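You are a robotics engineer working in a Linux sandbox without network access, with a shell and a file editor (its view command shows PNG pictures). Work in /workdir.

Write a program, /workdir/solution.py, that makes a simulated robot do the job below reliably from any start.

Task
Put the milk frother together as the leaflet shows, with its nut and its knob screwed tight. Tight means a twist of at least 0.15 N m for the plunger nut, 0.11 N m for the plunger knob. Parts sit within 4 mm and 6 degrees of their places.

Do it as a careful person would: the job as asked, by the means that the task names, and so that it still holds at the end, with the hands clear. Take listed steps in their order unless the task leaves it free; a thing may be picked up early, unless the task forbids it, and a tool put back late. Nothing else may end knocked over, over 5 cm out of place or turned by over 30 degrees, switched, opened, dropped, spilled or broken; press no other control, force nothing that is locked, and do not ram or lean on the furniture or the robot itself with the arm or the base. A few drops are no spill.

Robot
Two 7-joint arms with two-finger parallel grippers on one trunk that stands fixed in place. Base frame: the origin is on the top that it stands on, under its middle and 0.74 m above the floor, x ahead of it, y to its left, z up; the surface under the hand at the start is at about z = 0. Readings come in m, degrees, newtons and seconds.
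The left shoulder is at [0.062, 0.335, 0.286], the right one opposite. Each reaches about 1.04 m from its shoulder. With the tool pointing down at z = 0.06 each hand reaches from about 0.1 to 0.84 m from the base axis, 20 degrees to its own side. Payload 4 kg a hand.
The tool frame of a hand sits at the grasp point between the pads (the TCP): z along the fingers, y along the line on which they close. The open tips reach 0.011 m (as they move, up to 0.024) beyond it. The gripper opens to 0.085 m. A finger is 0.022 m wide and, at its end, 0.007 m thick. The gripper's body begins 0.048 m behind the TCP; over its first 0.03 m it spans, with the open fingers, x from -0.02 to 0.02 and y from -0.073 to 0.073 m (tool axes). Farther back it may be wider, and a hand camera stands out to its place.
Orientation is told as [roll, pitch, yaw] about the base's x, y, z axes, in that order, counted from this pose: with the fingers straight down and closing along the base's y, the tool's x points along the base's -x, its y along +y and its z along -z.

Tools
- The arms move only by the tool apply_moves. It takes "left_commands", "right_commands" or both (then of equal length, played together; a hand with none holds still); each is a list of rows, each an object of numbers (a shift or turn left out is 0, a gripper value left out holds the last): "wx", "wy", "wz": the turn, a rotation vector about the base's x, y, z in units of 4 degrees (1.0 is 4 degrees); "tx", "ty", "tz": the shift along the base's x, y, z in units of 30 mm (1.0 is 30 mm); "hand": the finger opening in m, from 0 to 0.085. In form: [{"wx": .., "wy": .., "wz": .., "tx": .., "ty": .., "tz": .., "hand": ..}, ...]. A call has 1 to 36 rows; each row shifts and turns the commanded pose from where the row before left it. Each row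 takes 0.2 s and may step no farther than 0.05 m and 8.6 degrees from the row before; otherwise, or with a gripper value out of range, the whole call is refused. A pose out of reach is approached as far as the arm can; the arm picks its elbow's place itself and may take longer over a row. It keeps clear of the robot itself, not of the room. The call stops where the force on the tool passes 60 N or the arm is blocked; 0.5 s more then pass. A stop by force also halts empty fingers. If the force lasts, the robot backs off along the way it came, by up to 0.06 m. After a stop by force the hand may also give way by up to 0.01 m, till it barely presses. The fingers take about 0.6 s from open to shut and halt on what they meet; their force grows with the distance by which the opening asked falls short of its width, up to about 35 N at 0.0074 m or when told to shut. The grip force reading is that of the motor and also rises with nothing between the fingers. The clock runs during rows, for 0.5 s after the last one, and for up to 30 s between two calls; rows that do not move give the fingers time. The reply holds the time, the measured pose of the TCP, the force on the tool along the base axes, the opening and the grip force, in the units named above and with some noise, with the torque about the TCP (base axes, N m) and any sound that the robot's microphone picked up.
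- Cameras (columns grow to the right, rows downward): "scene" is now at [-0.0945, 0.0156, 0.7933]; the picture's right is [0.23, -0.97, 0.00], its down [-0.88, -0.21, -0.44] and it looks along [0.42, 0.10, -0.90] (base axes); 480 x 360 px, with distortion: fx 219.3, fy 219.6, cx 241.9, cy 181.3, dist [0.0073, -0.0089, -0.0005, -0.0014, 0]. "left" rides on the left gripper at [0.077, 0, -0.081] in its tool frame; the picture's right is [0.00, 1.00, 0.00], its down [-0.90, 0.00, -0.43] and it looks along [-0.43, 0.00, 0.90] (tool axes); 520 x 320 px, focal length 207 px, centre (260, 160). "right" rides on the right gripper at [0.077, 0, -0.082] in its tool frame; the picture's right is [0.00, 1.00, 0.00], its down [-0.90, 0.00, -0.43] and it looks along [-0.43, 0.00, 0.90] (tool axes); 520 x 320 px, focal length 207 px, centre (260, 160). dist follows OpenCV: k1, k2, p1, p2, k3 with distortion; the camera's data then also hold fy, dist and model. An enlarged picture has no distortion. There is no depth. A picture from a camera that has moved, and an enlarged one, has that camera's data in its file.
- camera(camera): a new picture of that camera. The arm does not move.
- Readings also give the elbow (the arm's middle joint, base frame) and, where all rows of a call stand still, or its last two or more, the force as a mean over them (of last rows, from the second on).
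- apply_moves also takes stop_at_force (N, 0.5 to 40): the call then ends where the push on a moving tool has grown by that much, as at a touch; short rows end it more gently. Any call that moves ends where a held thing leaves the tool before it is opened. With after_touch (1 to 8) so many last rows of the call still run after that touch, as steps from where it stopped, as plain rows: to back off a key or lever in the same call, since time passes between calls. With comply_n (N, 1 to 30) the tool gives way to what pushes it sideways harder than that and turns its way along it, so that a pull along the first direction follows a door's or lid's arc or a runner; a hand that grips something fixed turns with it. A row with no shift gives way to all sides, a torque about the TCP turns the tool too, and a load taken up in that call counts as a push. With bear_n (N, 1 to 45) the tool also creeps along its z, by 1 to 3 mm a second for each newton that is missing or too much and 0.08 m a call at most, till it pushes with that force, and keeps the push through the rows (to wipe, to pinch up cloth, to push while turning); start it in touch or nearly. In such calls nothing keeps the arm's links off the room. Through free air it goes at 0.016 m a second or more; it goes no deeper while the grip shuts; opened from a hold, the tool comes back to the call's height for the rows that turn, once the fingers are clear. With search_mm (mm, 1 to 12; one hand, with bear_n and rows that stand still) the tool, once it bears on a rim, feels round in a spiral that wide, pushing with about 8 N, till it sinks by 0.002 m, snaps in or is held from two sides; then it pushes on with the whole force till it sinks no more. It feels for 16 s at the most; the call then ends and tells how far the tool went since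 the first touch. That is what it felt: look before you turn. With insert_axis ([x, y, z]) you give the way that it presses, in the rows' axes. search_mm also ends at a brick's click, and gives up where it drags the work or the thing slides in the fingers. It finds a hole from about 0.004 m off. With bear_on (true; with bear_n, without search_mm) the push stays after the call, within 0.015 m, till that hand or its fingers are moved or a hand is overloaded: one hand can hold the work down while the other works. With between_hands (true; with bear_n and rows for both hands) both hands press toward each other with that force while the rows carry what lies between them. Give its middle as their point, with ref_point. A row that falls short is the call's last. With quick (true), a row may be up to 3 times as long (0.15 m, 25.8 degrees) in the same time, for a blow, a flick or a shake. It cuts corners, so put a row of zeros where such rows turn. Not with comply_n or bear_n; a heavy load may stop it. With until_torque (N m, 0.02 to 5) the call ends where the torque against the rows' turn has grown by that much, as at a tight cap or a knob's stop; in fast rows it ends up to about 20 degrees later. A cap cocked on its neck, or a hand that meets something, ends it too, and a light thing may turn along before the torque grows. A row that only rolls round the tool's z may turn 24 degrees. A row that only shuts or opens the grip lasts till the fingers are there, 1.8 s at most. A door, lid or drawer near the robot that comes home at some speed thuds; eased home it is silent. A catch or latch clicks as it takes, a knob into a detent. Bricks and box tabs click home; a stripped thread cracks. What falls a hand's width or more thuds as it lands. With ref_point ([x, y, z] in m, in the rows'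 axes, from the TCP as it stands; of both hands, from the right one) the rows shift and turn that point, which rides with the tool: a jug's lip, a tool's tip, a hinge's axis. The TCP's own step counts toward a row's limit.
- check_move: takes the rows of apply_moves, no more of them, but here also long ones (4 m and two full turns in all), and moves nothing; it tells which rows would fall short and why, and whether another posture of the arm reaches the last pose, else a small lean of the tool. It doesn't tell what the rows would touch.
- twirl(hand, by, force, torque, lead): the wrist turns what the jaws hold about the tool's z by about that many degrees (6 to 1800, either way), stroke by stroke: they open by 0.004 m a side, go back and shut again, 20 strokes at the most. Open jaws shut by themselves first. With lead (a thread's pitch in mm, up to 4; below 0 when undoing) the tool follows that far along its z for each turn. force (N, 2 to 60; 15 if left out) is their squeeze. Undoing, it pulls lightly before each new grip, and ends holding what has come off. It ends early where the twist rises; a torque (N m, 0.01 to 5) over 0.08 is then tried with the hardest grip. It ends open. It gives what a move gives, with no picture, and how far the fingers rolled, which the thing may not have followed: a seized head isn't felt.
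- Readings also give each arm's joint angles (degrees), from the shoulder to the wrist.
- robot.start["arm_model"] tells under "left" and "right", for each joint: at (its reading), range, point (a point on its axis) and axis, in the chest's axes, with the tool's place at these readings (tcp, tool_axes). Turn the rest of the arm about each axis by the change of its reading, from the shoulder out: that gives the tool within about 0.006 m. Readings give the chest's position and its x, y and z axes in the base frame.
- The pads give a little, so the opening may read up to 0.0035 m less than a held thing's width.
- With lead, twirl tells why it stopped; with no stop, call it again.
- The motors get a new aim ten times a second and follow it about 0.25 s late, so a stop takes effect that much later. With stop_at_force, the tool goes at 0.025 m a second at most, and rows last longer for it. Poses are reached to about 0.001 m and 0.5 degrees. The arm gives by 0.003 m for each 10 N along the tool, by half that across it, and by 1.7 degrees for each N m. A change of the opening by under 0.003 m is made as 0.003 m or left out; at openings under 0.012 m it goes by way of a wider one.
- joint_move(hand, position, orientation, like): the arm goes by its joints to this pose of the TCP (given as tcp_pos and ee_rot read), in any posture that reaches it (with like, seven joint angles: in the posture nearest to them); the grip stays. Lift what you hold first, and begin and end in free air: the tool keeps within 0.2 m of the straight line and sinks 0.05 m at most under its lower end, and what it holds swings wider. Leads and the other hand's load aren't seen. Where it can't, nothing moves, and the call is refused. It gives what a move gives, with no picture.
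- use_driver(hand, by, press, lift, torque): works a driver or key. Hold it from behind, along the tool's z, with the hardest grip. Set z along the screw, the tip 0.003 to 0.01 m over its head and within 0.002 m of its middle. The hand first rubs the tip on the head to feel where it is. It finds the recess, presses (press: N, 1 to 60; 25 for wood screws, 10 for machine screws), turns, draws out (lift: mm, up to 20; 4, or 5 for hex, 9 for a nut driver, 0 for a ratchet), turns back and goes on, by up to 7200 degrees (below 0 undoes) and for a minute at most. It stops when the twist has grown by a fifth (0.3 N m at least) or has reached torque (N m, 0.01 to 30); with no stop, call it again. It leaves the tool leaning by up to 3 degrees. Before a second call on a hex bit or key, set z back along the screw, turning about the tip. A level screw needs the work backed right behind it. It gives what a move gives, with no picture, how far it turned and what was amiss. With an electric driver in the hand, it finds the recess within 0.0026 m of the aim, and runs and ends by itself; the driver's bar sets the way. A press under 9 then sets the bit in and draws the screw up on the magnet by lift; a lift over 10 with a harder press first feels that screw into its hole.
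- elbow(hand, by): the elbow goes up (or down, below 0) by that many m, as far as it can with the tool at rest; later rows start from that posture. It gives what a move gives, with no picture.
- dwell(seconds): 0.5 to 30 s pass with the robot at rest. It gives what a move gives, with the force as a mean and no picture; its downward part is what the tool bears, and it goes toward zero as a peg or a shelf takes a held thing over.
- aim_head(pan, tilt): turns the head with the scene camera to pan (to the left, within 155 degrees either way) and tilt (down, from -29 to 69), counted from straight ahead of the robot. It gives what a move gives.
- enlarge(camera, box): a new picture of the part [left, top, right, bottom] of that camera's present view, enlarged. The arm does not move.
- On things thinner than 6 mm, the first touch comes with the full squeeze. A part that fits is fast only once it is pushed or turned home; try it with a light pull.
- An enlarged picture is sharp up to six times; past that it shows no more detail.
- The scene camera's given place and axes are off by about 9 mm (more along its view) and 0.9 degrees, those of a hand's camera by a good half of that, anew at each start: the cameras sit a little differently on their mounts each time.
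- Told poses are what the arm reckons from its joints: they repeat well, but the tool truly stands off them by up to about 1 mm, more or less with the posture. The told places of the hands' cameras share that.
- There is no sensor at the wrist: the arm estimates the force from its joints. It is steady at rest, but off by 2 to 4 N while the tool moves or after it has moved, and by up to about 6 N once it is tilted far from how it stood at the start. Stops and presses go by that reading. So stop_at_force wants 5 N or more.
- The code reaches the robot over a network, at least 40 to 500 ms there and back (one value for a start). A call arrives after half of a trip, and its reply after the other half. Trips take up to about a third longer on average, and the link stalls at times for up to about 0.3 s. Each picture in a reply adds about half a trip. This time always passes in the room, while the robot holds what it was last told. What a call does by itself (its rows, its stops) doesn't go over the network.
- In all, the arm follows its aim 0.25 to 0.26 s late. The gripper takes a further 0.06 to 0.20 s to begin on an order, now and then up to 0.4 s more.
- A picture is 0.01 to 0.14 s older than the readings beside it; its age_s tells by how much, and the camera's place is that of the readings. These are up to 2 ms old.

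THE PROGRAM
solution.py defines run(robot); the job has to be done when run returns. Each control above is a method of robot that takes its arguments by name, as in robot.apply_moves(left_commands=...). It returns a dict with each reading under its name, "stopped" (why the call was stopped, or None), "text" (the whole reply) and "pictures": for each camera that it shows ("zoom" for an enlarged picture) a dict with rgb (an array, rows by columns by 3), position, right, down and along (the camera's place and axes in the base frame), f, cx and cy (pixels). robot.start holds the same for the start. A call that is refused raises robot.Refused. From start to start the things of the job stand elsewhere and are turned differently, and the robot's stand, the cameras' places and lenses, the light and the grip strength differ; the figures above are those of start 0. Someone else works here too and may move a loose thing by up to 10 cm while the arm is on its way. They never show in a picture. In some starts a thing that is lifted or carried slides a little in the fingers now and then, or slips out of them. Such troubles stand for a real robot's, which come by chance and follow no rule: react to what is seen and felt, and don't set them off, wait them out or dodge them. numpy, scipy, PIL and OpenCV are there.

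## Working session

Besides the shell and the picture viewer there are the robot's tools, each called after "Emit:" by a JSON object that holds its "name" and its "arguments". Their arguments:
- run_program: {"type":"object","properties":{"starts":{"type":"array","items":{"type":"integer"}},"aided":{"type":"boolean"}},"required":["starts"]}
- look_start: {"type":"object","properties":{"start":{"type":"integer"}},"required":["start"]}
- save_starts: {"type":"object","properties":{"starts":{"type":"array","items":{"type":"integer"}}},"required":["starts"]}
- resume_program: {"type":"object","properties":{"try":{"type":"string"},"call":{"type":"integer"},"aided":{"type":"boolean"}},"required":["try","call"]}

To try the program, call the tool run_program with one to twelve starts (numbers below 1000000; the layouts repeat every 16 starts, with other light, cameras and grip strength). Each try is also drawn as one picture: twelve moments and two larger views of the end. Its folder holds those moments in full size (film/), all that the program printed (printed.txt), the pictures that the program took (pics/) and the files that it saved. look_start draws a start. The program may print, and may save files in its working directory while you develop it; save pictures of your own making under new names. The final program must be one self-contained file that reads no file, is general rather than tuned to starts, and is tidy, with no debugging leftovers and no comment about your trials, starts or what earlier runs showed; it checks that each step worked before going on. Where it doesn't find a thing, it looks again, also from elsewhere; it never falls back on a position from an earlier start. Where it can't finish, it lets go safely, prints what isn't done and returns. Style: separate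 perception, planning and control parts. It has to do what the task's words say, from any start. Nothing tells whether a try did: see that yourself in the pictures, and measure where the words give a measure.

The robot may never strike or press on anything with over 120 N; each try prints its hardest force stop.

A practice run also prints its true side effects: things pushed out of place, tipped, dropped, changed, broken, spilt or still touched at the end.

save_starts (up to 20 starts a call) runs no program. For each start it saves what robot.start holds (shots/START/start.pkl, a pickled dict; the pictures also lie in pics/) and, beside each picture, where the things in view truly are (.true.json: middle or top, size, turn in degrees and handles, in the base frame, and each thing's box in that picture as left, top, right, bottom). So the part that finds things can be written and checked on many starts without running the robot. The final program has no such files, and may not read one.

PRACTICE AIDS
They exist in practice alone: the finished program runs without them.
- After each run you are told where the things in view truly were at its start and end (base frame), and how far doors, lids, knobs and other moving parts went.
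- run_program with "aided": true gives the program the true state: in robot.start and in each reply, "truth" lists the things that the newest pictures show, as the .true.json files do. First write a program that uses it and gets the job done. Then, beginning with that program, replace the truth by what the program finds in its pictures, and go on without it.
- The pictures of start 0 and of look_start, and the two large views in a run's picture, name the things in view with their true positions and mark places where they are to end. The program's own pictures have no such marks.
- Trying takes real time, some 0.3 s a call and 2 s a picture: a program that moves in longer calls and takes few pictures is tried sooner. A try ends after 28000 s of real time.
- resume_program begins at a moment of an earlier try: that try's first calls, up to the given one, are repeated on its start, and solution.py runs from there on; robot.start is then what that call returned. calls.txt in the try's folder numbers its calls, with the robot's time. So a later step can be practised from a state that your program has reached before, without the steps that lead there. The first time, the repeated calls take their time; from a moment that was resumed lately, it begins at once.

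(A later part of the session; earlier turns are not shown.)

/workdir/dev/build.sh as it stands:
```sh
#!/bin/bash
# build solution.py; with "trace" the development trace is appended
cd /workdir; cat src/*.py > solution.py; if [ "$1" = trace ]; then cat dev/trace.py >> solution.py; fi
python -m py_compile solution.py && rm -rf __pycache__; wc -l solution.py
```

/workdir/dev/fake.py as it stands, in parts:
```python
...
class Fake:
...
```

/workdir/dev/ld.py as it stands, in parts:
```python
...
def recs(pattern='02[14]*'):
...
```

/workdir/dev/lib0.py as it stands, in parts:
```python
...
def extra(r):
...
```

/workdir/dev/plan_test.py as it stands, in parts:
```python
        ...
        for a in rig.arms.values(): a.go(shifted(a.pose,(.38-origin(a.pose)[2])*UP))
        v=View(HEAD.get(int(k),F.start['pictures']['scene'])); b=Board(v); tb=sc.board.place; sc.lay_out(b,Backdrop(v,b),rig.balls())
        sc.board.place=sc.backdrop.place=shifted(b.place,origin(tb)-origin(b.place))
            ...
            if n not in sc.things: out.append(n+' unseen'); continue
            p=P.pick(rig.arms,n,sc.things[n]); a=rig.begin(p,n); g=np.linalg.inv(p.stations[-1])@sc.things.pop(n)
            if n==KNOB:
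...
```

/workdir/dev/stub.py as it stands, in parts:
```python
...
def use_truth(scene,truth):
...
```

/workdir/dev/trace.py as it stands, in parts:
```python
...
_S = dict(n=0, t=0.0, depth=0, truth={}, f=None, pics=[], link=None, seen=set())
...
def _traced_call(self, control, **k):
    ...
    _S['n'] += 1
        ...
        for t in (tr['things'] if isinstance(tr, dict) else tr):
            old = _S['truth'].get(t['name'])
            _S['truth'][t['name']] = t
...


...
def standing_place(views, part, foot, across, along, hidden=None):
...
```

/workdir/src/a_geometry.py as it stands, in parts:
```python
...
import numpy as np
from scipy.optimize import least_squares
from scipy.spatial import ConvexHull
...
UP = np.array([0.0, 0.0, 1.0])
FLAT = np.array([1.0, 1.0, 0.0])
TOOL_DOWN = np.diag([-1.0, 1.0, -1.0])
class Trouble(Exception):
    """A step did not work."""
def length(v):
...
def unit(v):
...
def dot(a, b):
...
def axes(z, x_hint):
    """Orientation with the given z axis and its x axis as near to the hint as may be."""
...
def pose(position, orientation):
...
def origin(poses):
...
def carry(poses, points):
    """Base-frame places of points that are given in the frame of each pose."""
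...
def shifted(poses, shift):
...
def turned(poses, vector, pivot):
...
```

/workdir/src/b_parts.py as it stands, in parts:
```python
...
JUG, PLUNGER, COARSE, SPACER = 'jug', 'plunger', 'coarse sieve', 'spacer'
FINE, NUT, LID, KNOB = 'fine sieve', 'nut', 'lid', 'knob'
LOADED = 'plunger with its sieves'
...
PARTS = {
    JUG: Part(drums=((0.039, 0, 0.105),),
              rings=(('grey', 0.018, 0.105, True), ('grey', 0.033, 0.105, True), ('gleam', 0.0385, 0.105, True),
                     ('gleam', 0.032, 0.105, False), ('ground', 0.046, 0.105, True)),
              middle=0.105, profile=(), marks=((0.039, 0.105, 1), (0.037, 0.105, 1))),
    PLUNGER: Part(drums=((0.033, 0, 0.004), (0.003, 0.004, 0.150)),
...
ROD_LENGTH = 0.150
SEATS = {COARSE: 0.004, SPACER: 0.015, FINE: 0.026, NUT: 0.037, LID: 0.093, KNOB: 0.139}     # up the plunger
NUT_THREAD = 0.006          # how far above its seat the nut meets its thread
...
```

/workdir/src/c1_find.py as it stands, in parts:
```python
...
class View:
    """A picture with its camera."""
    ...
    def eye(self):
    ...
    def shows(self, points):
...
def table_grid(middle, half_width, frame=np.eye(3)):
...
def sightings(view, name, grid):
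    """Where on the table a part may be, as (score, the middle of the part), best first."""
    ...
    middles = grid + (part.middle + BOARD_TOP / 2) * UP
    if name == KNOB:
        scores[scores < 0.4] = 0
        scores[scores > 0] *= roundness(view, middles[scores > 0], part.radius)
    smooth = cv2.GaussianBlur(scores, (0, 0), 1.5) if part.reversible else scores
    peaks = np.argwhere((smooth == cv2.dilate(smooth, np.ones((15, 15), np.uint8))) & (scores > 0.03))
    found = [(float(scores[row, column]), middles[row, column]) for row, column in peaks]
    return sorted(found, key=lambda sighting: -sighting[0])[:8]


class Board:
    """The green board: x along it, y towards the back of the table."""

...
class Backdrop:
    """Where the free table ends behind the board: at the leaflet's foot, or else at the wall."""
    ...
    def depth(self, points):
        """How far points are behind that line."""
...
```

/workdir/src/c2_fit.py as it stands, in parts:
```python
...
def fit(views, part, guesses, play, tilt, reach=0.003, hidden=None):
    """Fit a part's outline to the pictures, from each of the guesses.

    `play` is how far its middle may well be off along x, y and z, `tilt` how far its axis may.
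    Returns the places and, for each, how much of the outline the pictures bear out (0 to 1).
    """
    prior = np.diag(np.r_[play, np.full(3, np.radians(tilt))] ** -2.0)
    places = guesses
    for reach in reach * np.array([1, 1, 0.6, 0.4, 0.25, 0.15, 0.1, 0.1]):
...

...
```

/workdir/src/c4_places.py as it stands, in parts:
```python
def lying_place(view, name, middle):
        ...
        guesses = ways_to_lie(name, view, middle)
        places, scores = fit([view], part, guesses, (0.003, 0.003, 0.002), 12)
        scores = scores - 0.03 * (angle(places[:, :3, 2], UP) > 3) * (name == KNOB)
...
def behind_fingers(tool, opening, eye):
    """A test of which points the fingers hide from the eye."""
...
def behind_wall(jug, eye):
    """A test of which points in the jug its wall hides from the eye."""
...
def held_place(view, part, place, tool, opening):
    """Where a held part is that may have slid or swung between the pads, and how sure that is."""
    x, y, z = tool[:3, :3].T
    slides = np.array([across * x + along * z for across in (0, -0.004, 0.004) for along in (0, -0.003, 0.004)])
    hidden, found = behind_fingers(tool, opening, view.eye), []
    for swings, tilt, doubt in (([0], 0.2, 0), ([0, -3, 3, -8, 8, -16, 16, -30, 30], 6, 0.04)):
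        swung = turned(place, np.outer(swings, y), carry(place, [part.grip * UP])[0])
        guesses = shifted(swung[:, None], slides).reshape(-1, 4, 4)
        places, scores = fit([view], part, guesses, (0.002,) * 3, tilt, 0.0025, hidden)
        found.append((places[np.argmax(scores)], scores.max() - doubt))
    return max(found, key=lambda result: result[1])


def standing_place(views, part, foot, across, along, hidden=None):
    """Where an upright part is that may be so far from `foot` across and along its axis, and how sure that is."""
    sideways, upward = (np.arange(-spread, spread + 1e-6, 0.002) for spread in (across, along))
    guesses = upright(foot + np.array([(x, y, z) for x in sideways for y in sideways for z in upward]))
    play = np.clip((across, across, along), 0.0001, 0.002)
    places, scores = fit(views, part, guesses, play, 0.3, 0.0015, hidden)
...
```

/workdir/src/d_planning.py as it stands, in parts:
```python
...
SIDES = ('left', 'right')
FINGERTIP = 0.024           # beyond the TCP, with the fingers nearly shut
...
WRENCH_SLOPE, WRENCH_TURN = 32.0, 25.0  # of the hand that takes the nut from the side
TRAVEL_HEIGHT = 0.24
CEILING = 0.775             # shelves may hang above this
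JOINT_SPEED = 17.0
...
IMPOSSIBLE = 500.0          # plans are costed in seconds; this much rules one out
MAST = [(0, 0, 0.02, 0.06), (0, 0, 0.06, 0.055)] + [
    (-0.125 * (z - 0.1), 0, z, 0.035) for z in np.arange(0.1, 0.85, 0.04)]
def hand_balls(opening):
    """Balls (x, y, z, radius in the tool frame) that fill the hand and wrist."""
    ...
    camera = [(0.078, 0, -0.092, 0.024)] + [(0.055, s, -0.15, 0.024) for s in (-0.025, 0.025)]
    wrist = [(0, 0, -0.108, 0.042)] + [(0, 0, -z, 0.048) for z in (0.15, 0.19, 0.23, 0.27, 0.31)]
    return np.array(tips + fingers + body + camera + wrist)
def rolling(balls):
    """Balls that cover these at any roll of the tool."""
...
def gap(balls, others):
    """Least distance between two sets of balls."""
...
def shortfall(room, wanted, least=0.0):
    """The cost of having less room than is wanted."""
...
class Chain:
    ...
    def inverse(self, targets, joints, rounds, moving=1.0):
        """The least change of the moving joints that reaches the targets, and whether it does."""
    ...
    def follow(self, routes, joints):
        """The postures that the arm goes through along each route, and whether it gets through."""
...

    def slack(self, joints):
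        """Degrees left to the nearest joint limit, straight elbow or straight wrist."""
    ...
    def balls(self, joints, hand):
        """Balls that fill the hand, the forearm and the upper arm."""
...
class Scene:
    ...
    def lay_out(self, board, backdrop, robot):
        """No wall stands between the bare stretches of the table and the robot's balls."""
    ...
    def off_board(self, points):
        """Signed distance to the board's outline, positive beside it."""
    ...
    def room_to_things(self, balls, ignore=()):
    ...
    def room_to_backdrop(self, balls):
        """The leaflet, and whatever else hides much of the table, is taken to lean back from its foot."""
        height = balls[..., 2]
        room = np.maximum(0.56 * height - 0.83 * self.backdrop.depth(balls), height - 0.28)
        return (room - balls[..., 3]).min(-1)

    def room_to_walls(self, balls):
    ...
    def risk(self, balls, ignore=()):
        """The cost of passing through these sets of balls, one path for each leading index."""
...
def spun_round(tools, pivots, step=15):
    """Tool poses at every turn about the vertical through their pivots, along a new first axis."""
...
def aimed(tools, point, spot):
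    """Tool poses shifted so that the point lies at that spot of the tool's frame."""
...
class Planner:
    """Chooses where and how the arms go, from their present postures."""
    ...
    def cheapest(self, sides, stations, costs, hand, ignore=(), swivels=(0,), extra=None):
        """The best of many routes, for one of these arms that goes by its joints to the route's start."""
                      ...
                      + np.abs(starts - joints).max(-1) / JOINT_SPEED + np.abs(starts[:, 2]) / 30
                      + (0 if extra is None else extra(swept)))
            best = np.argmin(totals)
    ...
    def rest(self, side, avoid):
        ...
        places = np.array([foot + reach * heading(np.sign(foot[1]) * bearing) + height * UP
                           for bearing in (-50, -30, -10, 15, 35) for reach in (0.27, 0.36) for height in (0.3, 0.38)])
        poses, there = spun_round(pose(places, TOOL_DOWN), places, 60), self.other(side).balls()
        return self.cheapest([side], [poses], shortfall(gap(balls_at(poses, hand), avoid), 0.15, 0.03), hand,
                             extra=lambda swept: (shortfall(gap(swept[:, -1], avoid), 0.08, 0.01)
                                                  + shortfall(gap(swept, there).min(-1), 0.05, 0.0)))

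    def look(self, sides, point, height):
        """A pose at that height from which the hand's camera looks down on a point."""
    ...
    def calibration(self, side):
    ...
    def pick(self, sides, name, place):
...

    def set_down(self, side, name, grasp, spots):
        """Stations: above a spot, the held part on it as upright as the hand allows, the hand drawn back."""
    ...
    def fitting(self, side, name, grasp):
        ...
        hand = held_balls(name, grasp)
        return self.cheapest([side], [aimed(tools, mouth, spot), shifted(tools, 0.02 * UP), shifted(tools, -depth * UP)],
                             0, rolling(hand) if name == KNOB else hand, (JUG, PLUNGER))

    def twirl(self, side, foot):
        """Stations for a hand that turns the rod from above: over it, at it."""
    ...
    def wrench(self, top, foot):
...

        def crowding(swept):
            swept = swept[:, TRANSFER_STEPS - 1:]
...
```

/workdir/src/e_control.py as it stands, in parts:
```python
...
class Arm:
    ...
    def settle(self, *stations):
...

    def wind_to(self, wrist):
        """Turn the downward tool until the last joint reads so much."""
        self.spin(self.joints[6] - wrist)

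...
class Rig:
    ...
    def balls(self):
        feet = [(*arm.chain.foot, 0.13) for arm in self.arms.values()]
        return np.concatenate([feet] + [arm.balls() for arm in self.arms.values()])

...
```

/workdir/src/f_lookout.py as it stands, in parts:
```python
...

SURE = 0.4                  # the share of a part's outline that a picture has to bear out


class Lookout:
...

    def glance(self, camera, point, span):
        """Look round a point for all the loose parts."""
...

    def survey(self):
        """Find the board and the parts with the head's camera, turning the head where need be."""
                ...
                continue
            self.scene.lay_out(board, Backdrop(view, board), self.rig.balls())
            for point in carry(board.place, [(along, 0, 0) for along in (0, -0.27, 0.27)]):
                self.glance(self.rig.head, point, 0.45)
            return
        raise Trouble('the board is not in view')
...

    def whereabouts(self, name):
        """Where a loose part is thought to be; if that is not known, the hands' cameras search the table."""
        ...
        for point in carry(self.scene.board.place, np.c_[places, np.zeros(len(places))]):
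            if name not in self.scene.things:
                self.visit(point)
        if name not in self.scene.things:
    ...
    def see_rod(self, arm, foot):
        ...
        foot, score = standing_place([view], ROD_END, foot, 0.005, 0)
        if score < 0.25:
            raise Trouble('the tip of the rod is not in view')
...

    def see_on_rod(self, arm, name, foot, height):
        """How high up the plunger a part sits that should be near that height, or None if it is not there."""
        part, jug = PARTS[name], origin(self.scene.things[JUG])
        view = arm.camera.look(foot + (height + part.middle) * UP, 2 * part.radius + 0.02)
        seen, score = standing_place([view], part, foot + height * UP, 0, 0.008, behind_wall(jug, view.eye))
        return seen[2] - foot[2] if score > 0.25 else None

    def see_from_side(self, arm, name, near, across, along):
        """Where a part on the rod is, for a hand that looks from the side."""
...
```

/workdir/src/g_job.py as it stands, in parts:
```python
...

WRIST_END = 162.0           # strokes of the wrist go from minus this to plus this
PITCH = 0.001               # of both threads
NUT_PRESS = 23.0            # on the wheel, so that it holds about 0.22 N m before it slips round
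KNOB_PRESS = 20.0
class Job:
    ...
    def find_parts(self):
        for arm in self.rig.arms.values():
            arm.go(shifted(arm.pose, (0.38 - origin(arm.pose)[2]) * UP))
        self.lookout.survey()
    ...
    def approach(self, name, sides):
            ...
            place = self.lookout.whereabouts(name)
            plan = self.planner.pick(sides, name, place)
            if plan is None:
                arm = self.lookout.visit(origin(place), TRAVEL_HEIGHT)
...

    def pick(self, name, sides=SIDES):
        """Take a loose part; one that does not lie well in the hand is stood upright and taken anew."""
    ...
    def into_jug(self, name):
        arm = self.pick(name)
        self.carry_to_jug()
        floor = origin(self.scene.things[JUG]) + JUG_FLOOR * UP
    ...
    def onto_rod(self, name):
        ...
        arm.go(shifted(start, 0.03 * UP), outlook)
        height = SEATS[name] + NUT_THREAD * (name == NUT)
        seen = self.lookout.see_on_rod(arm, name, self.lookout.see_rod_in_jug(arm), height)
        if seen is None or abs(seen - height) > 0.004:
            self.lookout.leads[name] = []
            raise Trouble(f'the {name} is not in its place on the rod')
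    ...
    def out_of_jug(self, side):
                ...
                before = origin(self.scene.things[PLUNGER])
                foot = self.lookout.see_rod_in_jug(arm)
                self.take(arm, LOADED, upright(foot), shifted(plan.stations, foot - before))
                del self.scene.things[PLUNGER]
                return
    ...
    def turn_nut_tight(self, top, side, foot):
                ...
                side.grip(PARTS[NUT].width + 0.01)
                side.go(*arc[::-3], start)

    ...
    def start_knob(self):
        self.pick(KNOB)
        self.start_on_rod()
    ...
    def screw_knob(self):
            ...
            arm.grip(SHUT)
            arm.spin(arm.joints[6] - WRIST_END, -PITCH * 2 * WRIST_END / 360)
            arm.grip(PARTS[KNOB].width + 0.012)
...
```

```bash
cd /workdir && cat > /tmp/ed.py <<'E'
import re,sys
def sub(f,a,b,n=1):
    p='/workdir/'+f; s=open(p).read()
    assert s.count(a)>=1, ('missing',f,a[:70])
    assert n==0 or s.count(a)==n, ('count',s.count(a),f,a[:70])
    open(p,'w').write(s.replace(a,b))
def cut(f,a,b,new):
    "replace from a up to (not including) b"
    p='/workdir/'+f; s=open(p).read(); i=s.index(a); j=s.index(b,i) if b else len(s)
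    open(p,'w').write(s[:i]+new+s[j:])
E
cat > /tmp/e1.py <<'E'
exec(open('/tmp/ed.py').read())
P='src/d_planning.py'; C='src/e_control.py'; L='src/f_lookout.py'; J='src/g_job.py'
# wrist sign
sub(P,"""    def slack(self, joints):""","""    def wrist(self, joints):
        \"\"\"The last joint's angle, counted about the tool's z.\"\"\"
        return joints[..., 6] * np.sign(dot(self.axes[6], self.tool[:3, 2]))

    def strokes(self, tool, joints):
        \"\"\"The postures that the arm goes through as its wrist turns a downward tool from end to end.\"\"\"
        joints = self.inverse(tool, joints, 10)[0]
        turns = np.linspace(0, self.wrist(joints) + np.array([-WRIST_END, WRIST_END]), 20).T
        return self.follow(turned(tool, turns[..., None] * UP, origin(tool)), np.stack([joints] * 2))[0].reshape(-1, 7)

    def slack(self, joints):""")
sub(P,"TRAVEL_HEIGHT = 0.24\n","WRIST_END = 162.0           # strokes of the wrist go from minus this to plus this\nTRAVEL_HEIGHT = 0.24\n")
sub(J,"WRIST_END = 162.0           # strokes of the wrist go from minus this to plus this\n","")
sub(C,"""        self.spin(self.joints[6] - wrist)""","""        self.spin(self.chain.wrist(self.joints) - wrist, rise)""")
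sub(C,"def wind_to(self, wrist):","def wind_to(self, wrist, rise=0.0):")
sub(J,"arm.spin(arm.joints[6] - WRIST_END, -PITCH * 2 * WRIST_END / 360)","arm.wind_to(WRIST_END, -PITCH * 2 * WRIST_END / 360)")
# leaflet
sub(P,"""    wrist = [(0, 0, -0.108, 0.042)] + [(0, 0, -z, 0.048) for z in (0.15, 0.19, 0.23, 0.27, 0.31)]""",
"""    wrist = [(0, 0, -z, radius) for z, radius in ((0.108, 0.042), (0.15, 0.048), (0.19, 0.048), (0.23, 0.048),
                                                  (0.27, 0.058), (0.31, 0.058))]""")
sub(P,"""        room = np.maximum(0.56 * height - 0.83 * self.backdrop.depth(balls), height - 0.28)
        return (room - balls[..., 3]).min(-1)""","""        room = np.maximum(0.49 * height - 0.87 * self.backdrop.depth(balls), height - 0.28)
        return (room - 1.4 * balls[..., 3]).min(-1)""")
# strokes in the plans
cut(P,"    def twirl(self, side, foot):","        def crowding","""    def with_strokes(self, plan, ignore):
        \"\"\"The plan, with what the arm sweeps while its wrist goes to and fro at the last station.\"\"\"
        if plan is None:
            return None
        chain = self.arms[plan.side].chain
        swept = chain.balls(chain.strokes(plan.stations[-1], plan.joints), hand_balls(0.02))
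        return replace(plan, swept=np.r_[plan.swept, swept.reshape(-1, 4)],
                       cost=plan.cost + self.scene.risk(swept, ignore))

    def twirl(self, side, foot):
        \"\"\"Stations for a hand that turns the rod from above: over it, at it.\"\"\"
        tools = spun_round(pose(foot + (ROD_LENGTH - 0.004) * UP, TOOL_DOWN), foot, 60)
        plan = self.cheapest([side], [shifted(tools, 0.11 * UP), tools], 0, rolling(hand_balls(0.02)), (LOADED,))
        return self.with_strokes(plan, (LOADED,))

    def wrench(self, top, foot):
        \"\"\"Stations for the other hand, which comes from the side to the nut, turns it and leaves.\"\"\"
        chain, hand = self.arms[top.side].chain, rolling(hand_balls(0.02))
        waiting, working = (chain.balls(chain.inverse(tool, top.joints, 10)[0], hand) for tool in top.stations)
        elbows = chain.balls(chain.strokes(top.stations[-1], top.joints)[4::5], hand[:0])
        working = np.r_[working, elbows.reshape(-1, 4)]

""")
sub(P,"""        return self.cheapest([side], [aimed(tools, mouth, spot), shifted(tools, 0.02 * UP), shifted(tools, -depth * UP)],
                             0, rolling(hand) if name == KNOB else hand, (JUG, PLUNGER))""",
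"""        stations = [aimed(tools, mouth, spot), shifted(tools, 0.02 * UP), shifted(tools, -depth * UP)]
        plan = self.cheapest([side], stations, 0, rolling(hand) if name == KNOB else hand, (JUG, PLUNGER))
        return self.with_strokes(plan, (JUG, PLUNGER)) if name == KNOB else plan""")
# held play
sub('src/c2_fit.py',"""    `play` is how far its middle may well be off along x, y and z, `tilt` how far its axis may.""",
"""    The columns of `play` tell how far its middle may well be off in three ways, `tilt` how far its axis may.""")
sub('src/c2_fit.py',"""    prior = np.diag(np.r_[play, np.full(3, np.radians(tilt))] ** -2.0)
""","""    prior = np.linalg.inv(block_diag(play @ play.T, np.radians(tilt) ** 2 * np.eye(3)))
""")
sub('src/a_geometry.py',"from scipy.optimize","from scipy.linalg import block_diag\nfrom scipy.optimize")
F='src/c4_places.py'
sub(F,"guesses, (0.003, 0.003, 0.002), 12)","guesses, np.diag([0.003, 0.003, 0.002]), 12)")
sub(F,"play = np.clip((across, across, along), 0.0001, 0.002)","play = np.diag(np.clip((across, across, along), 0.0001, 0.002))")
cut(F,"    x, y, z = tool[:3, :3].T\n    slides","    return max(found","""    x, y, z = tool[:3, :3].T
    down = unit(y * y[2] - UP)
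    sunk = np.outer((0, 0.002, 0.004, 0.006), down)
    slid = np.array([across * x + along * z for across in (0, -0.004, 0.004) for along in (0, -0.003, 0.004)])
    hidden, found = behind_fingers(tool, opening, view.eye), []
    for slides, sideways, swings, tilt, doubt in ((sunk, 0.0003, [0], 0.2, 0), (slid, 0.002, [0], 0.2, 0.04),
                                                  (slid, 0.002, [0, -3, 3, -8, 8, -16, 16, -30, 30], 6, 0.07)):
        swung = turned(place, np.outer(swings, y), carry(place, [part.grip * UP])[0])
        guesses = shifted(swung[:, None], slides).reshape(-1, 4, 4)
        play = np.c_[sideways * np.cross(y, down), 0.002 * y, 0.002 * down]
        places, scores = fit([view], part, guesses, play, tilt, 0.0025, hidden)
        found.append((places[np.argmax(scores)], scores.max() - doubt))
""")
# see_on_rod
cut(L,"    def see_on_rod","    def see_from_side","""    def see_on_rod(self, arm, name, foot, height):
        \"\"\"Whether a part sits at that height on the plunger in the jug.\"\"\"
        part, jug = PARTS[name], origin(self.scene.things[JUG])
        view = arm.camera.look(foot + (height + part.middle) * UP, 2 * part.radius + 0.02)
        return standing_place([view], part, foot + height * UP, 0.002, 0, behind_wall(jug, view.eye))[1] > FAINT

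""")
sub(L,"score < 0.25","score < FAINT",2)
sub(L,"SURE = 0.4                  # the share of a part's outline that a picture has to bear out\n",
"""SURE, FAINT = 0.4, 0.25     # the share of a part's outline that a picture has to bear out, in the open and on the rod
GOOD_LEAD = 0.45            # a part is searched for until a sighting scores so much
""")
cut(J,"        height = SEATS[name] + NUT_THREAD * (name == NUT)","            self.lookout.leads[name] = []","""        foot = self.lookout.see_rod_in_jug(arm)
        if not self.lookout.see_on_rod(arm, name, foot, SEATS[name] + NUT_THREAD * (name == NUT)):
""")
# leads
cut(L,"    def glance(self","    def survey","""    def in_sight(self, view, name, middle):
        \"\"\"Whether neither the robot nor another thing stands between the camera and a part at that place.\"\"\"
        way = view.eye - middle
        line = np.c_[middle + np.linspace(0, 1 - 0.05 / length(way), 50)[:, None] * way, np.zeros(50)]
        return gap(line, self.rig.balls()) > 0 and (name == JUG or self.scene.room_to_things(line, (name,)) > 0)

    def glance(self, camera, point, span):
        \"\"\"Look round a point for all the loose parts.\"\"\"
        view = camera.look(point, span)
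        grid = table_grid(point, 0.7 * span)
        for name, leads in self.leads.items():
            if name == JUG and self.lid_on:
                continue
            for index, (score, middle) in enumerate(leads):
                searched = np.abs(middle - point)[:2].max() < 0.7 * span - 0.05 and view.shows(middle)
                if searched and self.in_sight(view, name, middle):
                    leads[index] = (score / 2, middle)
            for score, middle in sightings(view, name, grid):
                score *= 1 if self.in_sight(view, name, middle) else 0.4
                score *= 0.3 ** sum(length(middle - miss) < 0.02 for missed, miss in self.misses if missed == name)
                if self.scene.off_board(middle) < 0.25 and (name == JUG or self.scene.backdrop.depth(middle) < 0.02):
                    leads.append((score, middle))
            leads[:] = [lead for lead in leads if lead[0] > (0.04 if name == PLUNGER else 0.1)]
            self.follow_leads(name)

    def scan(self):
        for point in carry(self.scene.board.place, [(along, 0, 0) for along in (0, -0.27, 0.27)]):
            self.glance(self.rig.head, point, 0.45)

""")
sub(L,"""            self.scene.lay_out(board, Backdrop(view, board), self.rig.balls())
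            for point in carry(board.place, [(along, 0, 0) for along in (0, -0.27, 0.27)]):
                self.glance(self.rig.head, point, 0.45)
            return""","""            feet = [(*arm.chain.foot, 0.13) for arm in self.rig.arms.values()]
            self.scene.lay_out(board, Backdrop(view, board), np.r_[feet, self.rig.balls()])
            self.scan()
            return""")
sub(C,"""        feet = [(*arm.chain.foot, 0.13) for arm in self.arms.values()]
        return np.concatenate([feet] + [arm.balls() for arm in self.arms.values()])""",
"""        return np.concatenate([MAST] + [np.r_[arm.chain.column, arm.balls()] for arm in self.arms.values()])""")
cut(L,"    def whereabouts","        if name not in self.scene.things:\n            raise","""    def well_seen(self, name):
        return any(score > GOOD_LEAD for score, _ in self.leads[name])

    def whereabouts(self, name):
        \"\"\"Where a loose part is thought to be; while that is in doubt, the cameras search the table.\"\"\"
        places = [(0, 0), (0.25, 0), (-0.25, 0), (0, -0.2), (0.3, -0.2), (-0.3, -0.2), (0.42, 0.1), (-0.42, 0.1)]
        points = list(carry(self.scene.board.place, np.c_[places, np.zeros(len(places))]))
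        if not self.well_seen(name):
            self.scan()
        if name in self.scene.things:
            points.insert(0, self.middle(name) * FLAT)
        for point in points:
            if not self.well_seen(name):
                self.visit(point)
""")
sub(J,"side.go(*arc[::-3], start)","side.settle(*arc[::-3], start)")
sub('dev/trace.py',"""            old = _S['truth'].get(t['name'])""","""            if 'yaw' not in t or 'centre' not in t:
                continue
            old = _S['truth'].get(t['name'])""")
sub('dev/plan_test.py',"rig.balls())","np.r_[[(*a.chain.foot,.13) for a in rig.arms.values()],rig.balls()])")
E
python /tmp/e1.py && dev/build.sh && (python dev/plan_test.py 0 1 2 3 4 5 6 7 > /tmp/p1.txt 2>&1 & python dev/plan_test.py 8 9 10 11 12 13 14 15 > /tmp/p2.txt 2>&1; wait; cat /tmp/p1.txt /tmp/p2.txt | cut -c1-260)
```

```text
1825 solution.py
0 cal 11 | cal 12 | plunge l 2/2 | coarse l 2/2 | spacer l 4/2 | fine s l 3/3 | nut r 20/0 lean 10 | 
     nut: spot [-0.3  -0.06] out 2 down 2 top left 2 side 11 [ 53.  45. -25.  86. 112.  24.  73.] cpu 25
     | plunge l 1/2 | lid r 2/3 | (down 52) | knob r 4/6 cpu 42 t 142
1 cal 4 | cal 9 | plunge r 2/1 | coarse r 2/2 | spacer l 4/1 | fine s l 17/3 lean 30 | nut l 3/1 | 
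     nut: spot [-0.12  0.06] out 1 down 1 top right 7 side 8 [-31.  27.   0. 118. -36.  85. -24.] cpu 20
     | plunge r 0/2 | lid l 5/3 | (down 47) | knob l 25/4 lean 10 cpu 39 t 127
2 cal 10 | cal 9 | plunge r 2/2 | coarse l 3/2 | spacer l 6/1 lean 10 | fine s l 2/2 | nut l 3/1 | 
     nut: spot [-0.12  0.06] out 1 down 1 top right 3 side 4 [-24.  46.   0.  78. -39. 101. -38.] cpu 11
     | plunge l 3/1 | lid r 2/3 | (down 52) | knob r 4/2 cpu 28 t 116
3 cal 9 | cal 9 | plunge l 2/2 | coarse l 3/2 | spacer l 5/1 lean 10 | fine s r 3/1 | nut r 7/1 lean 10 | 
     nut: spot [-0.12  0.  ] out 2 down 2 top right 6 side 4 [-32.  42.   0.  85. -33. 102. -30.] cpu 12
     | plunge l 3/1 | lid l 2/1 | (down 52) | knob r 10/7 cpu 29 t 141
4 cal 9 | cal 9 | plunge r 2/1 | coarse l 3/2 | spacer l 6/2 | fine s l 2/2 | nut l 2/2 | 
     nut: spot [-0.09  0.06] out 1 down 1 top right 11 side 4 [-20.  45.   0.  79. -38. 101. -36.] cpu 24
     | plunge r 1/3 | lid r 2/1 | (down 80) | knob l 7/2 cpu 42 t 128
5 TROUBLE no way was found to cal cpu 1 t 3
6 cal 13 | cal 9 | plunge l 3/3 | coarse l 8/3 lean 10 | spacer unseen | fine s l 24/2 lean 30 | nut r 2/2 | 
     nut: spot [ 0.18 -0.06] out 1 down 2 top left 5 side 8 [ 15.  39.   0.  92. -37.  95. -32.] cpu 13
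     | plunge l 0/3 | lid l 2/3 | (down 69) | knob l 2/2 cpu 28 t 132
7 cal 6 | cal 7 | plunge r 1/1 | coarse r 2/2 | spacer r 9/1 lean 10 | fine s l 21/2 lean 35 | nut l 5/1 lean 10 | 
     nut: spot [0.12 0.06] out 0 down 1 top left 0 side 24 [-10.  34.   0. 104. -37.  91. -28.] cpu 32
     | plunge l 0/2 | lid l 2/2 | (down 70) | knob l 13/9 cpu 49 t 124
8 TROUBLE no way was found to cal cpu 1 t 2
9 cal 4 | cal 9 | plunge r 2/2 | coarse l 2/3 | spacer r 4/1 | fine s l 1/3 | nut l 2/2 | 
     nut: spot [-0.12  0.06] out 1 down 1 top right 3 side 4 [-42.  24.   0. 124. -55.  74. -31.] cpu 11
     | plunge r 4/3 lean 10 | lid r 1/1 | (down 52) | knob r 1/5 cpu 29 t 118
10 cal 10 | cal 9 | plunge l 3/2 | coarse l 3/2 | spacer l 3/2 | fine s l 2/2 | nut r 11/2 | 
     nut: spot [-0.03 -0.06] out 3 down 3 top right 6 side 5 [-45.  45. -25.  85. -13. 102. -33.] cpu 13
     | plunge r 4/1 lean 10 | lid r 5/3 | (down 53) | knob r 2/2 cpu 30 t 142
11 cal 13 | cal 9 | plunge l 2/3 | coarse l 8/4 lean 10 | spacer l 6/7 | fine s l 18/2 lean 30 | nut r 3/2 | 
     nut: spot [-0.03  0.06] out 3 down 1 top right 4 side 5 [-35.  30.  25. 115. -38.  95. -14.] cpu 12
     | plunge l 3/1 | lid r 1/1 | (down 29) | knob r 1/13 cpu 29 t 138
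12 cal 9 | cal 9 | plunge r 2/2 | coarse l 3/2 | spacer r 2/1 | fine s l 1/2 | nut r 5/2 | 
     nut: spot [-0.12  0.06] out 4 down 1 top right 3 side 4 [-24.  46.   0.  78. -39. 101. -38.] cpu 13
     | plunge l 3/1 | lid r 2/1 | (down 61) | knob l 6/2 cpu 31 t 147
13 cal 12 | cal 9 | plunge l 3/2 | coarse l 8/3 lean 10 | spacer r 33/0 lean 10 | fine s r 9/1 lean 10 | nut r 3/2 | 
     nut: spot [ 0.18 -0.06] out 1 down 2 top left 6 side 4 [ 21.  44.   0.  82. -35. 102. -33.] cpu 13
     | plunge l 0/2 | lid l 3/2 | (down 31) | knob r 15/553 cpu 31 t 149
14 cal 10 | cal 9 | plunge l 3/2 | coarse l 3/3 | spacer l 2/2 | fine s l 6/2 lean 10 | nut l 1/2 | 
     nut: spot [-0.3   0.06] out 1 down 2 top left 1 side 25 [  53.   54.  -50.   83.  -75.  -74. -111.] cpu 17
     | plunge l 1/3 | lid r 1/3 | (down 38) | knob r 3/2 cpu 34 t 146
15 cal 10 | cal 9 | plunge r 2/2 | coarse l 3/2 | spacer r 10/1 lean 10 | fine s l 2/3 | nut r 2/1 | 
     nut: spot [-0.12  0.06] out 3 down 1 top right 3 side 4 [-42.  24.   0. 125. -55.  73. -31.] cpu 14
     | plunge r 4/3 lean 10 | lid r 2/2 | (down 37) | knob r 7/11 cpu 33 t 144
```

```bash
cd /workdir && cat dev/dbg_plan.py; cat > /tmp/d.py <<'E'
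exec(open('/workdir/dev/ld.py').read())
sys.path.insert(0,'/workdir/dev'); import fake
HEAD={int(n.split('start')[1])%16:[r for r in rec if r['cam']=='scene'][0]['picture'] for n,rec in recs()}
for k in ['5','8','13']:
    F=fake.Fake(k); rig=Rig(F); sc=rig.scene; P=rig.planner; use_truth(sc,F.start['truth']); tc=sc.backdrop
    for a in rig.arms.values(): a.go(shifted(a.pose,(.38-origin(a.pose)[2])*UP))
    v=View(HEAD.get(int(k),F.start['pictures']['scene'])); b=Board(v); tb=sc.board.place; sc.lay_out(b,Backdrop(v,b),np.r_[[(*a.chain.foot,.13) for a in rig.arms.values()],rig.balls()])
    sc.board.place=sc.backdrop.place=shifted(b.place,origin(tb)-origin(b.place))
    j=origin(sc.things[JUG]); print(k,'jug',j,'depth',sc.backdrop.depth(j),'true depth',tc.depth(j))
    for s,a in rig.arms.items():
        B=a.balls()[None]; print('  ',s,origin(a.pose),'backdrop',sc.room_to_backdrop(B),'walls',sc.room_to_walls(B),'ceil',(B[...,2]+B[...,3]).max(), 'cal',(lambda p:p and p.cost)(P.calibration(s)))
E
python /tmp/d.py
```

```text
def dbg_cheapest(self, sides, stations, costs, hand, ignore=(), swivels=(0,), extra=None):
    stations = np.stack(np.broadcast_arrays(*stations)).reshape(len(stations), -1, 4, 4)
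    routes = route(*stations); balls = balls_at(routes, hand); sc=self.scene
    def terms(b):
        bulk = b[..., b.reshape(-1, *b.shape[-2:])[0, :, 3] > 0.01, :]
        return dict(things=sc.room_to_things(b, ignore).min(-1), floor=(bulk[..., 2] - bulk[..., 3] - sc.ground(bulk[..., :3])).min((-1, -2)),
          ceil=CEILING - (bulk[..., 2] + bulk[..., 3]).max((-1, -2)), back=sc.room_to_backdrop(bulk).min(-1), mast=gap(b, np.array(MAST)).min(-1), walls=sc.room_to_walls(b).min(-1))
    costs = np.ravel(costs) + sc.risk(balls, ignore)
    for side in sides:
        chain, joints, column = self.arms[side].chain, self.arms[side].joints, self.other(side).chain.column
        rough = (costs + shortfall(gap(balls, chain.column).min(-1), 0.06, 0.025) + shortfall(gap(balls, column).min(-1), 0.09, 0.04))
        short = np.argsort(rough)[:min(150, np.sum(rough < IMPOSSIBLE))]
        print(side,'routes',len(routes),'short',len(short))
        if not len(short):
            T=terms(balls); i=np.argmin(rough); print('   ',{k:round(float(v[i]),3) for k,v in T.items()},gap(balls, chain.column).min(-1)[i],gap(balls, column).min(-1)[i]); continue
        starts, index = chain.postures(routes[short, 0], swivels)
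        print('   postures',len(index))
        if not len(index): continue
        index = short[index]
        paths, through = chain.follow(routes[index], starts)
        transfers = joints + np.linspace(0, 1, 10)[1:, None] * (starts - joints)[:, None]
        swept = chain.balls(np.concatenate([transfers, paths], 1), hand)
        parts=dict(rough=rough[index],risk=sc.risk(swept, ignore),thr=IMPOSSIBLE * ~through,tr=shortfall(sc.room_to_things(swept[:, :9]).min(-1), 0.025, 0.005),col=shortfall(gap(swept, column).min(-1), 0.07, 0.04),slack=shortfall(chain.slack(paths).min(-1), 14, 2),time=np.abs(starts - joints).max(-1) / JOINT_SPEED + np.abs(starts[:, 2]) / 30,extra=(0*rough[index] if extra is None else extra(swept)))
        tot=sum(parts.values()); T=terms(swept)
        for i in np.argsort(tot)[:3]:
            print('   ',round(tot[i]),{k:round(float(v[i])) for k,v in parts.items()},{k:round(float(v[i]),3) for k,v in T.items()},starts[i].round())
5 jug [0.3156 0.1484 0.0105] depth -0.16590194981416267 true depth -0.16433192609508157
   left [0.3923 0.2403 0.3801] backdrop [0.2986] walls [0.1358] ceil 0.7481804594229333 cal None
   right [ 0.4508 -0.092   0.38  ] backdrop [0.0729] walls [0.082] ceil 0.7480696699459064 cal 8.470730483316876
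8 jug [0.3156 0.1484 0.0105] depth -0.14990194981416266 true depth -0.1501771972470507
   left [0.408  0.3592 0.3797] backdrop [0.3425] walls [0.1159] ceil 0.7478319109658425 cal None
   right [ 0.3705 -0.0684  0.38  ] backdrop [0.0998] walls [0.1303] ceil 0.7513351068708048 cal 8.345141404757
13 jug [0.268  0.178  0.0105] depth -0.1720000000000001 true depth -0.1681513594084264
   left [0.4597 0.5327 0.3806] backdrop [0.1955] walls [0.1763] ceil 0.7487118449090575 cal 11.993147504279648
   right [0.3695 0.0707 0.38  ] backdrop [0.2299] walls [0.1468] ceil 0.7484289371662404 cal 7.906733525902666
```

```bash
cd /workdir && cat >> /tmp/d.py <<'E'
    exec(open('/workdir/dev/dbg_plan.py').read())
    if k!='13':
        old=Planner.cheapest; Planner.cheapest=dbg_cheapest; P.calibration('left'); Planner.cheapest=old
    else:
        sc.things={JUG:sc.things[JUG]}; g=pose(np.array([0,0,.03]),TOOL_DOWN)
        for s in SIDES:
            p=P.fitting(s,KNOB,g); ch=rig.arms[s].chain; q=ch.strokes(p.stations[-1],p.joints); B=ch.balls(q,hand_balls(.02))
            print(s,p.cost,q[[0,19,39]].round(),'back',sc.room_to_backdrop(B).min(),'mast',gap(B,np.array(MAST)).min(),'walls',sc.room_to_walls(B).min(),'ceil',(B[...,2]+B[...,3]).max())
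E
python /tmp/d.py | cut -c1-300
```

```text
5 jug [0.3156 0.1484 0.0105] depth -0.16590194981416267 true depth -0.16433192609508157
   left [0.3923 0.2403 0.3801] backdrop [0.2986] walls [0.1358] ceil 0.7481804594229333 cal None
   right [ 0.4508 -0.092   0.38  ] backdrop [0.0729] walls [0.082] ceil 0.7480696699459064 cal 8.470730483316876
left routes 24 short 24
   postures 23
    548 {'rough': 0, 'risk': 541, 'thr': 0, 'tr': 0, 'col': 0, 'slack': 0, 'time': 7, 'extra': 0} {'things': 0.071, 'floor': 0.195, 'ceil': -0.005, 'back': 0.135, 'mast': 0.228, 'walls': 0.122} [ 34.  -3.   0. 111.   0.  72.  11.]
    550 {'rough': 0, 'risk': 544, 'thr': 0, 'tr': 0, 'col': 0, 'slack': 0, 'time': 6, 'extra': 0} {'things': 0.076, 'floor': 0.195, 'ceil': -0.006, 'back': 0.124, 'mast': 0.229, 'walls': 0.122} [ 32.  -3.   0. 111.   0.  72.  28.]
    556 {'rough': 0, 'risk': 550, 'thr': 0, 'tr': 0, 'col': 0, 'slack': 0, 'time': 6, 'extra': 0} {'things': 0.076, 'floor': 0.195, 'ceil': -0.007, 'back': 0.121, 'mast': 0.237, 'walls': 0.123} [ 30.  -2.   0. 110.   0.  72.  45.]
8 jug [0.3156 0.1484 0.0105] depth -0.14990194981416266 true depth -0.1501771972470507
   left [0.408  0.3592 0.3797] backdrop [0.3425] walls [0.1159] ceil 0.7478319109658425 cal None
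   right [ 0.3705 -0.0684  0.38  ] backdrop [0.0998] walls [0.1303] ceil 0.7513351068708048 cal 8.345141404757
left routes 24 short 24
   postures 23
    561 {'rough': 0, 'risk': 553, 'thr': 0, 'tr': 0, 'col': 0, 'slack': 0, 'time': 8, 'extra': 0} {'things': 0.071, 'floor': 0.195, 'ceil': -0.007, 'back': 0.118, 'mast': 0.228, 'walls': 0.111} [ 34.  -3.   0. 111.   0.  72.  11.]
    563 {'rough': 0, 'risk': 556, 'thr': 0, 'tr': 0, 'col': 0, 'slack': 0, 'time': 7, 'extra': 0} {'things': 0.076, 'floor': 0.195, 'ceil': -0.008, 'back': 0.108, 'mast': 0.229, 'walls': 0.11} [ 32.  -3.   0. 111.   0.  72.  28.]
    569 {'rough': 0, 'risk': 563, 'thr': 0, 'tr': 0, 'col': 0, 'slack': 0, 'time': 6, 'extra': 0} {'things': 0.076, 'floor': 0.195, 'ceil': -0.009, 'back': 0.108, 'mast': 0.237, 'walls': 0.11} [ 30.  -2.   0. 110.   0.  72.  45.]
13 jug [0.268  0.178  0.0105] depth -0.1720000000000001 true depth -0.1681513594084264
   left [0.4597 0.5327 0.3806] backdrop [0.1955] walls [0.1763] ceil 0.7487118449090575 cal 11.993147504279648
   right [0.3695 0.0707 0.38  ] backdrop [0.2299] walls [0.1468] ceil 0.7484289371662404 cal 7.906733525902666
left 2.9059646319421293 [[  43.    3.    7.  129.   -0.   49. -110.]
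 [  32.    3.   -5.  128.    0.   49.  161.]
 [  45.    3.    9.  129.   -1.   49. -162.]] back 0.1862303994801631 mast 0.20301039267578158 walls 0.3555574260329815 ceil 0.7612315925007475
right 543.1080542716428 [[  67.   38.   -0.   74.    0.   68.  127.]
 [ 100.   51.   68.   76.  -47.   82. -129.]
 [  63.   38.   -9.   74.    6.   68.  158.]] back 0.18594734677382066 mast -0.020848015301073795 walls 0.15894995619803742 ceil 0.6733417490704263
```

```bash
cd /workdir && cat > /tmp/e2.py <<'E'
exec(open('/tmp/ed.py').read())
P='src/d_planning.py'; C='src/e_control.py'; L='src/f_lookout.py'; J='src/g_job.py'
sub(P,"(0 if extra is None else extra(swept)))","(0 if extra is None else extra(starts, swept)))")
sub(P,"""extra=lambda swept: (shortfall(gap(swept[:, -1], avoid), 0.08, 0.01)
                                                  + shortfall""","""extra=lambda _, swept: (shortfall(gap(swept[:, -1], avoid), 0.08, 0.01)
                                                     + shortfall""")
sub(P,"def crowding(swept):","def crowding(_, swept):")
sub(P,"for height in (0.3, 0.38)","for height in (0.3, 0.36)")
sub(J,"(0.38 - origin","(0.36 - origin")
cut(P,"    def with_strokes(self","    def twirl","""    def cheapest_for_strokes(self, side, stations, hand, ignore):
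        \"\"\"The best route for an arm whose wrist then goes to and fro, which also swings the elbow.\"\"\"
        plan = self.cheapest([side], stations, 0, rolling(hand), ignore, extra=lambda starts, _: abs(starts[:, 6]) / 8)
        if plan is None:
            return None
        chain = self.arms[side].chain
        swept = chain.balls(chain.strokes(plan.stations[-1], plan.joints), hand)
        cost = plan.cost + self.scene.risk(swept, ignore)
        return replace(plan, swept=np.r_[plan.swept, swept.reshape(-1, 4)], cost=cost) if cost < IMPOSSIBLE else None

""")
sub(P,"""        plan = self.cheapest([side], stations, 0, rolling(hand) if name == KNOB else hand, (JUG, PLUNGER))
        return self.with_strokes(plan, (JUG, PLUNGER)) if name == KNOB else plan
""","""        if name == KNOB:
            return self.cheapest_for_strokes(side, stations, hand, (JUG, PLUNGER))
        return self.cheapest([side], stations, 0, hand, (JUG, PLUNGER))

    def fitters(self, name):
        \"\"\"The arms that get at the jug well with a part that they hold straight.\"\"\"
        part = PARTS[name]
        grasp = pose((FINGERTIP - part.reach + part.grip) * UP, TOOL_DOWN)
        plans = [plan for plan in (self.fitting(side, name, grasp) for side in self.arms) if plan is not None]
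        return [plan.side for plan in plans if plan.cost < min(plan.cost for plan in plans) + 20]
""")
sub(P,"""        plan = self.cheapest([side], [shifted(tools, 0.11 * UP), tools], 0, rolling(hand_balls(0.02)), (LOADED,))
        return self.with_strokes(plan, (LOADED,))
""","""        return self.cheapest_for_strokes(side, [shifted(tools, 0.11 * UP), tools], hand_balls(0.02), (LOADED,))
""")
sub(J,"""            plan = self.planner.pick(sides, name, place)
            if plan is None:""","""            sides = sides if self.planner.pick(sides, name, place) is not None else SIDES
            plan = self.planner.pick(sides, name, place)
            if plan is None:""")
cut(J,"    def pick(self, name, sides=SIDES):","    def set_down","""    def pick(self, name, sides):
        \"\"\"Take a loose part in one of these hands. If it lies badly for that, it is first stood on the board.\"\"\"
        for _ in range(5):
            arm, plan = self.approach(name, sides)
            self.take(arm, name, self.scene.things[name], plan.stations)
            if self.well_held() and arm.side in sides:
                return arm
            self.set_down()
        raise Trouble(f'the {name} could not be taken straight')

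    def fetch(self, name):
        return self.pick(name, self.planner.fitters(name) or SIDES)

""")
sub(J,"arm = self.pick(name)\n","arm = self.fetch(name)\n",2)
sub(J,"self.pick(KNOB)","self.fetch(KNOB)")
sub('dev/plan_test.py',"(.38-","(.36-")
sub('dev/plan_test.py',"p=P.pick(rig.arms,n,sc.things[n]); a=rig.begin(p,n)","fs=P.fitters(n); p=P.pick(fs,n,sc.things[n]) or (out.append('OTHER') or P.pick(SIDES,n,sc.things[n])); a=rig.begin(p,n)")
E
python /tmp/e2.py && dev/build.sh && (python dev/plan_test.py 0 1 2 3 4 5 6 7 > /tmp/p1.txt 2>&1 & python dev/plan_test.py 8 9 10 11 12 13 14 15 > /tmp/p2.txt 2>&1; wait; cat /tmp/p1.txt /tmp/p2.txt | tr -s ' ' | tr -d '\n' | sed -E 's/ t [0-9]+/\n/g' | cut -c1-330)
```

```text
1837 solution.py
0 cal 11 | cal 12 | plunge l 2/2 | coarse l 2/2 | spacer l 4/2 | fine s l 3/3 | nut r 20/0 lean 10 |  nut: spot [-0.3 -0.06] out 2 down 2 top left 7 side 11 [ 53. 45. -25. 86. 112. 24. 73.] cpu 23 | plunge l 1/2 | lid r 1/2 | (down 52) | knob r 6/7 cpu 40
 cal 4 | cal 9 | plunge r 2/1 | coarse r 2/2 | spacer l 4/1 | fine s l 17/3 lean 30 | nut l 3/1 |  nut: spot [-0.12 0.06] out 1 down 1 top right 7 side 7 [-31. 27. 0. 118. -36. 85. -24.] cpu 18 | plunge r 0/2 | lid l 5/3 | (down 47) | knob l 25/9 lean 10 cpu 35
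 cal 10 | cal 9 | plunge r 2/2 | coarse l 3/2 | spacer l 6/1 lean 10 | fine s l 2/2 | nut l 3/1 |  nut: spot [-0.12 0.06] out 1 down 1 top right 9 side 3 [-24. 46. 0. 78. -39. 101. -38.] cpu 8 | plunge l 3/1 | lid r 1/3 | (down 37) | knob r 2/4 cpu 25
 cal 9 | cal 9 | plunge l 2/2 | coarse l 3/2 | spacer l 5/1 lean 10 | fine s r 3/1 | nut r 7/1 lean 10 |  nut: spot [-0.12 0. ] out 2 down 2 top right 6 side 3 [-32. 42. 0. 85. -33. 102. -30.] cpu 10 | plunge l 3/1 | lid l 2/1 | (down 52) | knob r 10/8 cpu 26
 cal 9 | cal 9 | plunge r 2/1 | coarse l 3/2 | spacer l 6/2 | fine s l 2/2 | nut l 2/2 |  nut: spot [-0.09 0. ] out 1 down 1 top right 14 side 4 [-33. 50. -25. 74. -20. 102. -43.] cpu 32 | plunge r 1/2 | lid r 2/1 | (down 80) | knob l 7/10 cpu 50
 cal 11 | cal 8 | plunge r 2/2 | coarse l 3/2 | spacer l 2/2 | fine s l 3/2 | nut l 3/2 |  nut: spot [-0.3 0.06] out 1 down 2 top left 5 side 14 [ 74. 43. 0. 84. -100. -44. -112.] cpu 20 | plunge l 1/2 | lid l 2/1 | (down 52) | knob r 2/7 cpu 38
 cal 13 | cal 9 | plunge l 3/3 | coarse l 8/3 lean 10 | spacer unseen | fine s l 24/2 lean 30 | nut r 2/2 |  nut: spot [ 0.18 -0.06] out 1 down 2 top left 5 side 8 [ 15. 39. 0. 92. -37. 95. -32.] cpu 11 | plunge l 0/3 | lid l 2/3 | (down 69) | knob l 2/3 cpu 25
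 cal 7 | cal 7 | plunge r 1/1 | coarse r 2/2 | spacer r 9/1 lean 10 | fine s l 21/2 lean 35 | nut l 5/1 lean 10 |  nut: spot [-0.12 -0. ] out 0 down 3 top right 8 side 9 [-28. 26. 0. 119. -31. 87. -20.] cpu 11 | plunge r 0/2 | lid l 5/2 | (down 79) | knob l 7/12 cpu 27
 cal 15 | cal 9 | plunge r 2/2 | coarse l 3/2 | spacer l 2/2 | fine s l 5/3 | nut l 2/2 |  nut: spot [-0.3 0.06] out 1 down 2 top left 5 side 13 [ 74. 43. 0. 84. -100. -44. -112.] cpu 23 | plunge l 1/2 | lid r 1/2 | (down 29) | knob l 5/6 cpu 42
 cal 4 | cal 9 | plunge r 2/2 | coarse l 2/3 | spacer r 4/1 | fine s l 1/3 | nut l 2/2 |  nut: spot [-0.12 0.06] out 1 down 1 top right 7 side 4 [-24. 46. 0. 78. -39. 101. -38.] cpu 9 | plunge l 3/1 | lid r 2/1 | (down 41) | knob r 7/6 cpu 27
 cal 10 | cal 9 | plunge l 3/2 | coarse l 3/2 | spacer l 3/2 | fine s l 2/2 | nut r 11/2 |  nut: spot [-0.03 -0.06] out 3 down 3 top right 7 side 4 [-45. 45. -25. 85. -13. 102. -33.] cpu 10 | plunge l 5/1 | lid r 1/3 | (down 53) | knob r 2/3 cpu 26
 cal 13 | cal 9 | plunge l 2/3 | coarse l 8/4 lean 10 | spacer l 6/7 | fine s l 18/2 lean 30 | nut r 3/2 |  nut: spot [-0.03 0.06] out 3 down 1 top right 6 side 4 [-35. 30. 25. 115. -38. 95. -14.] cpu 10 | plunge l 3/1 | lid r 1/2 | (down 28) | knob r 2/4 cpu 26
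 cal 9 | cal 9 | plunge r 2/2 | coarse l 3/2 | spacer r 2/1 | fine s l 1/2 | nut r 5/2 |  nut: spot [-0.12 0.06] out 4 down 1 top right 6 side 3 [-24. 46. 0. 78. -39. 101. -38.] cpu 12 | plunge l 3/1 | lid r 1/1 | (down 61) | knob l 6/3 cpu 31
 cal 12 | cal 9 | plunge l 3/2 | coarse l 8/3 lean 10 | spacer r 33/0 lean 10 | fine s r 9/1 lean 10 | nut r 3/2 |  nut: spot [ 0.18 -0.06] out 1 down 2 top left 9 side 3 [ 15. 39. 0. 92. -37. 95. -32.] cpu 13 | plunge l 0/2 | lid l 2/2 | (down 30) | knob l 13/8 cpu 31
 cal 10 | cal 9 | plunge l 3/2 | coarse l 3/3 | spacer l 2/2 | fine s l 6/2 lean 10 | nut l 1/2 |  nut: spot [-0.3 0.06] out 1 down 2 top left 9 side 23 [ 53. 54. -50. 83. -75. -74. -111.] cpu 15 | plunge l 1/2 | lid r 1/2 | (down 78) | knob r 2/3 cpu 32
 cal 10 | cal 9 | plunge r 2/2 | coarse l 3/2 | spacer r 10/1 lean 10 | fine s l 2/2 | nut r 2/1 |  nut: spot [-0.12 0.06] out 3 down 1 top right 4 side 3 [-23. 46. 0. 79. -39. 101. -38.] cpu 11 | plunge l 3/1 | lid r 1/2 | (down 78) | knob l 5/2 cpu 29
```

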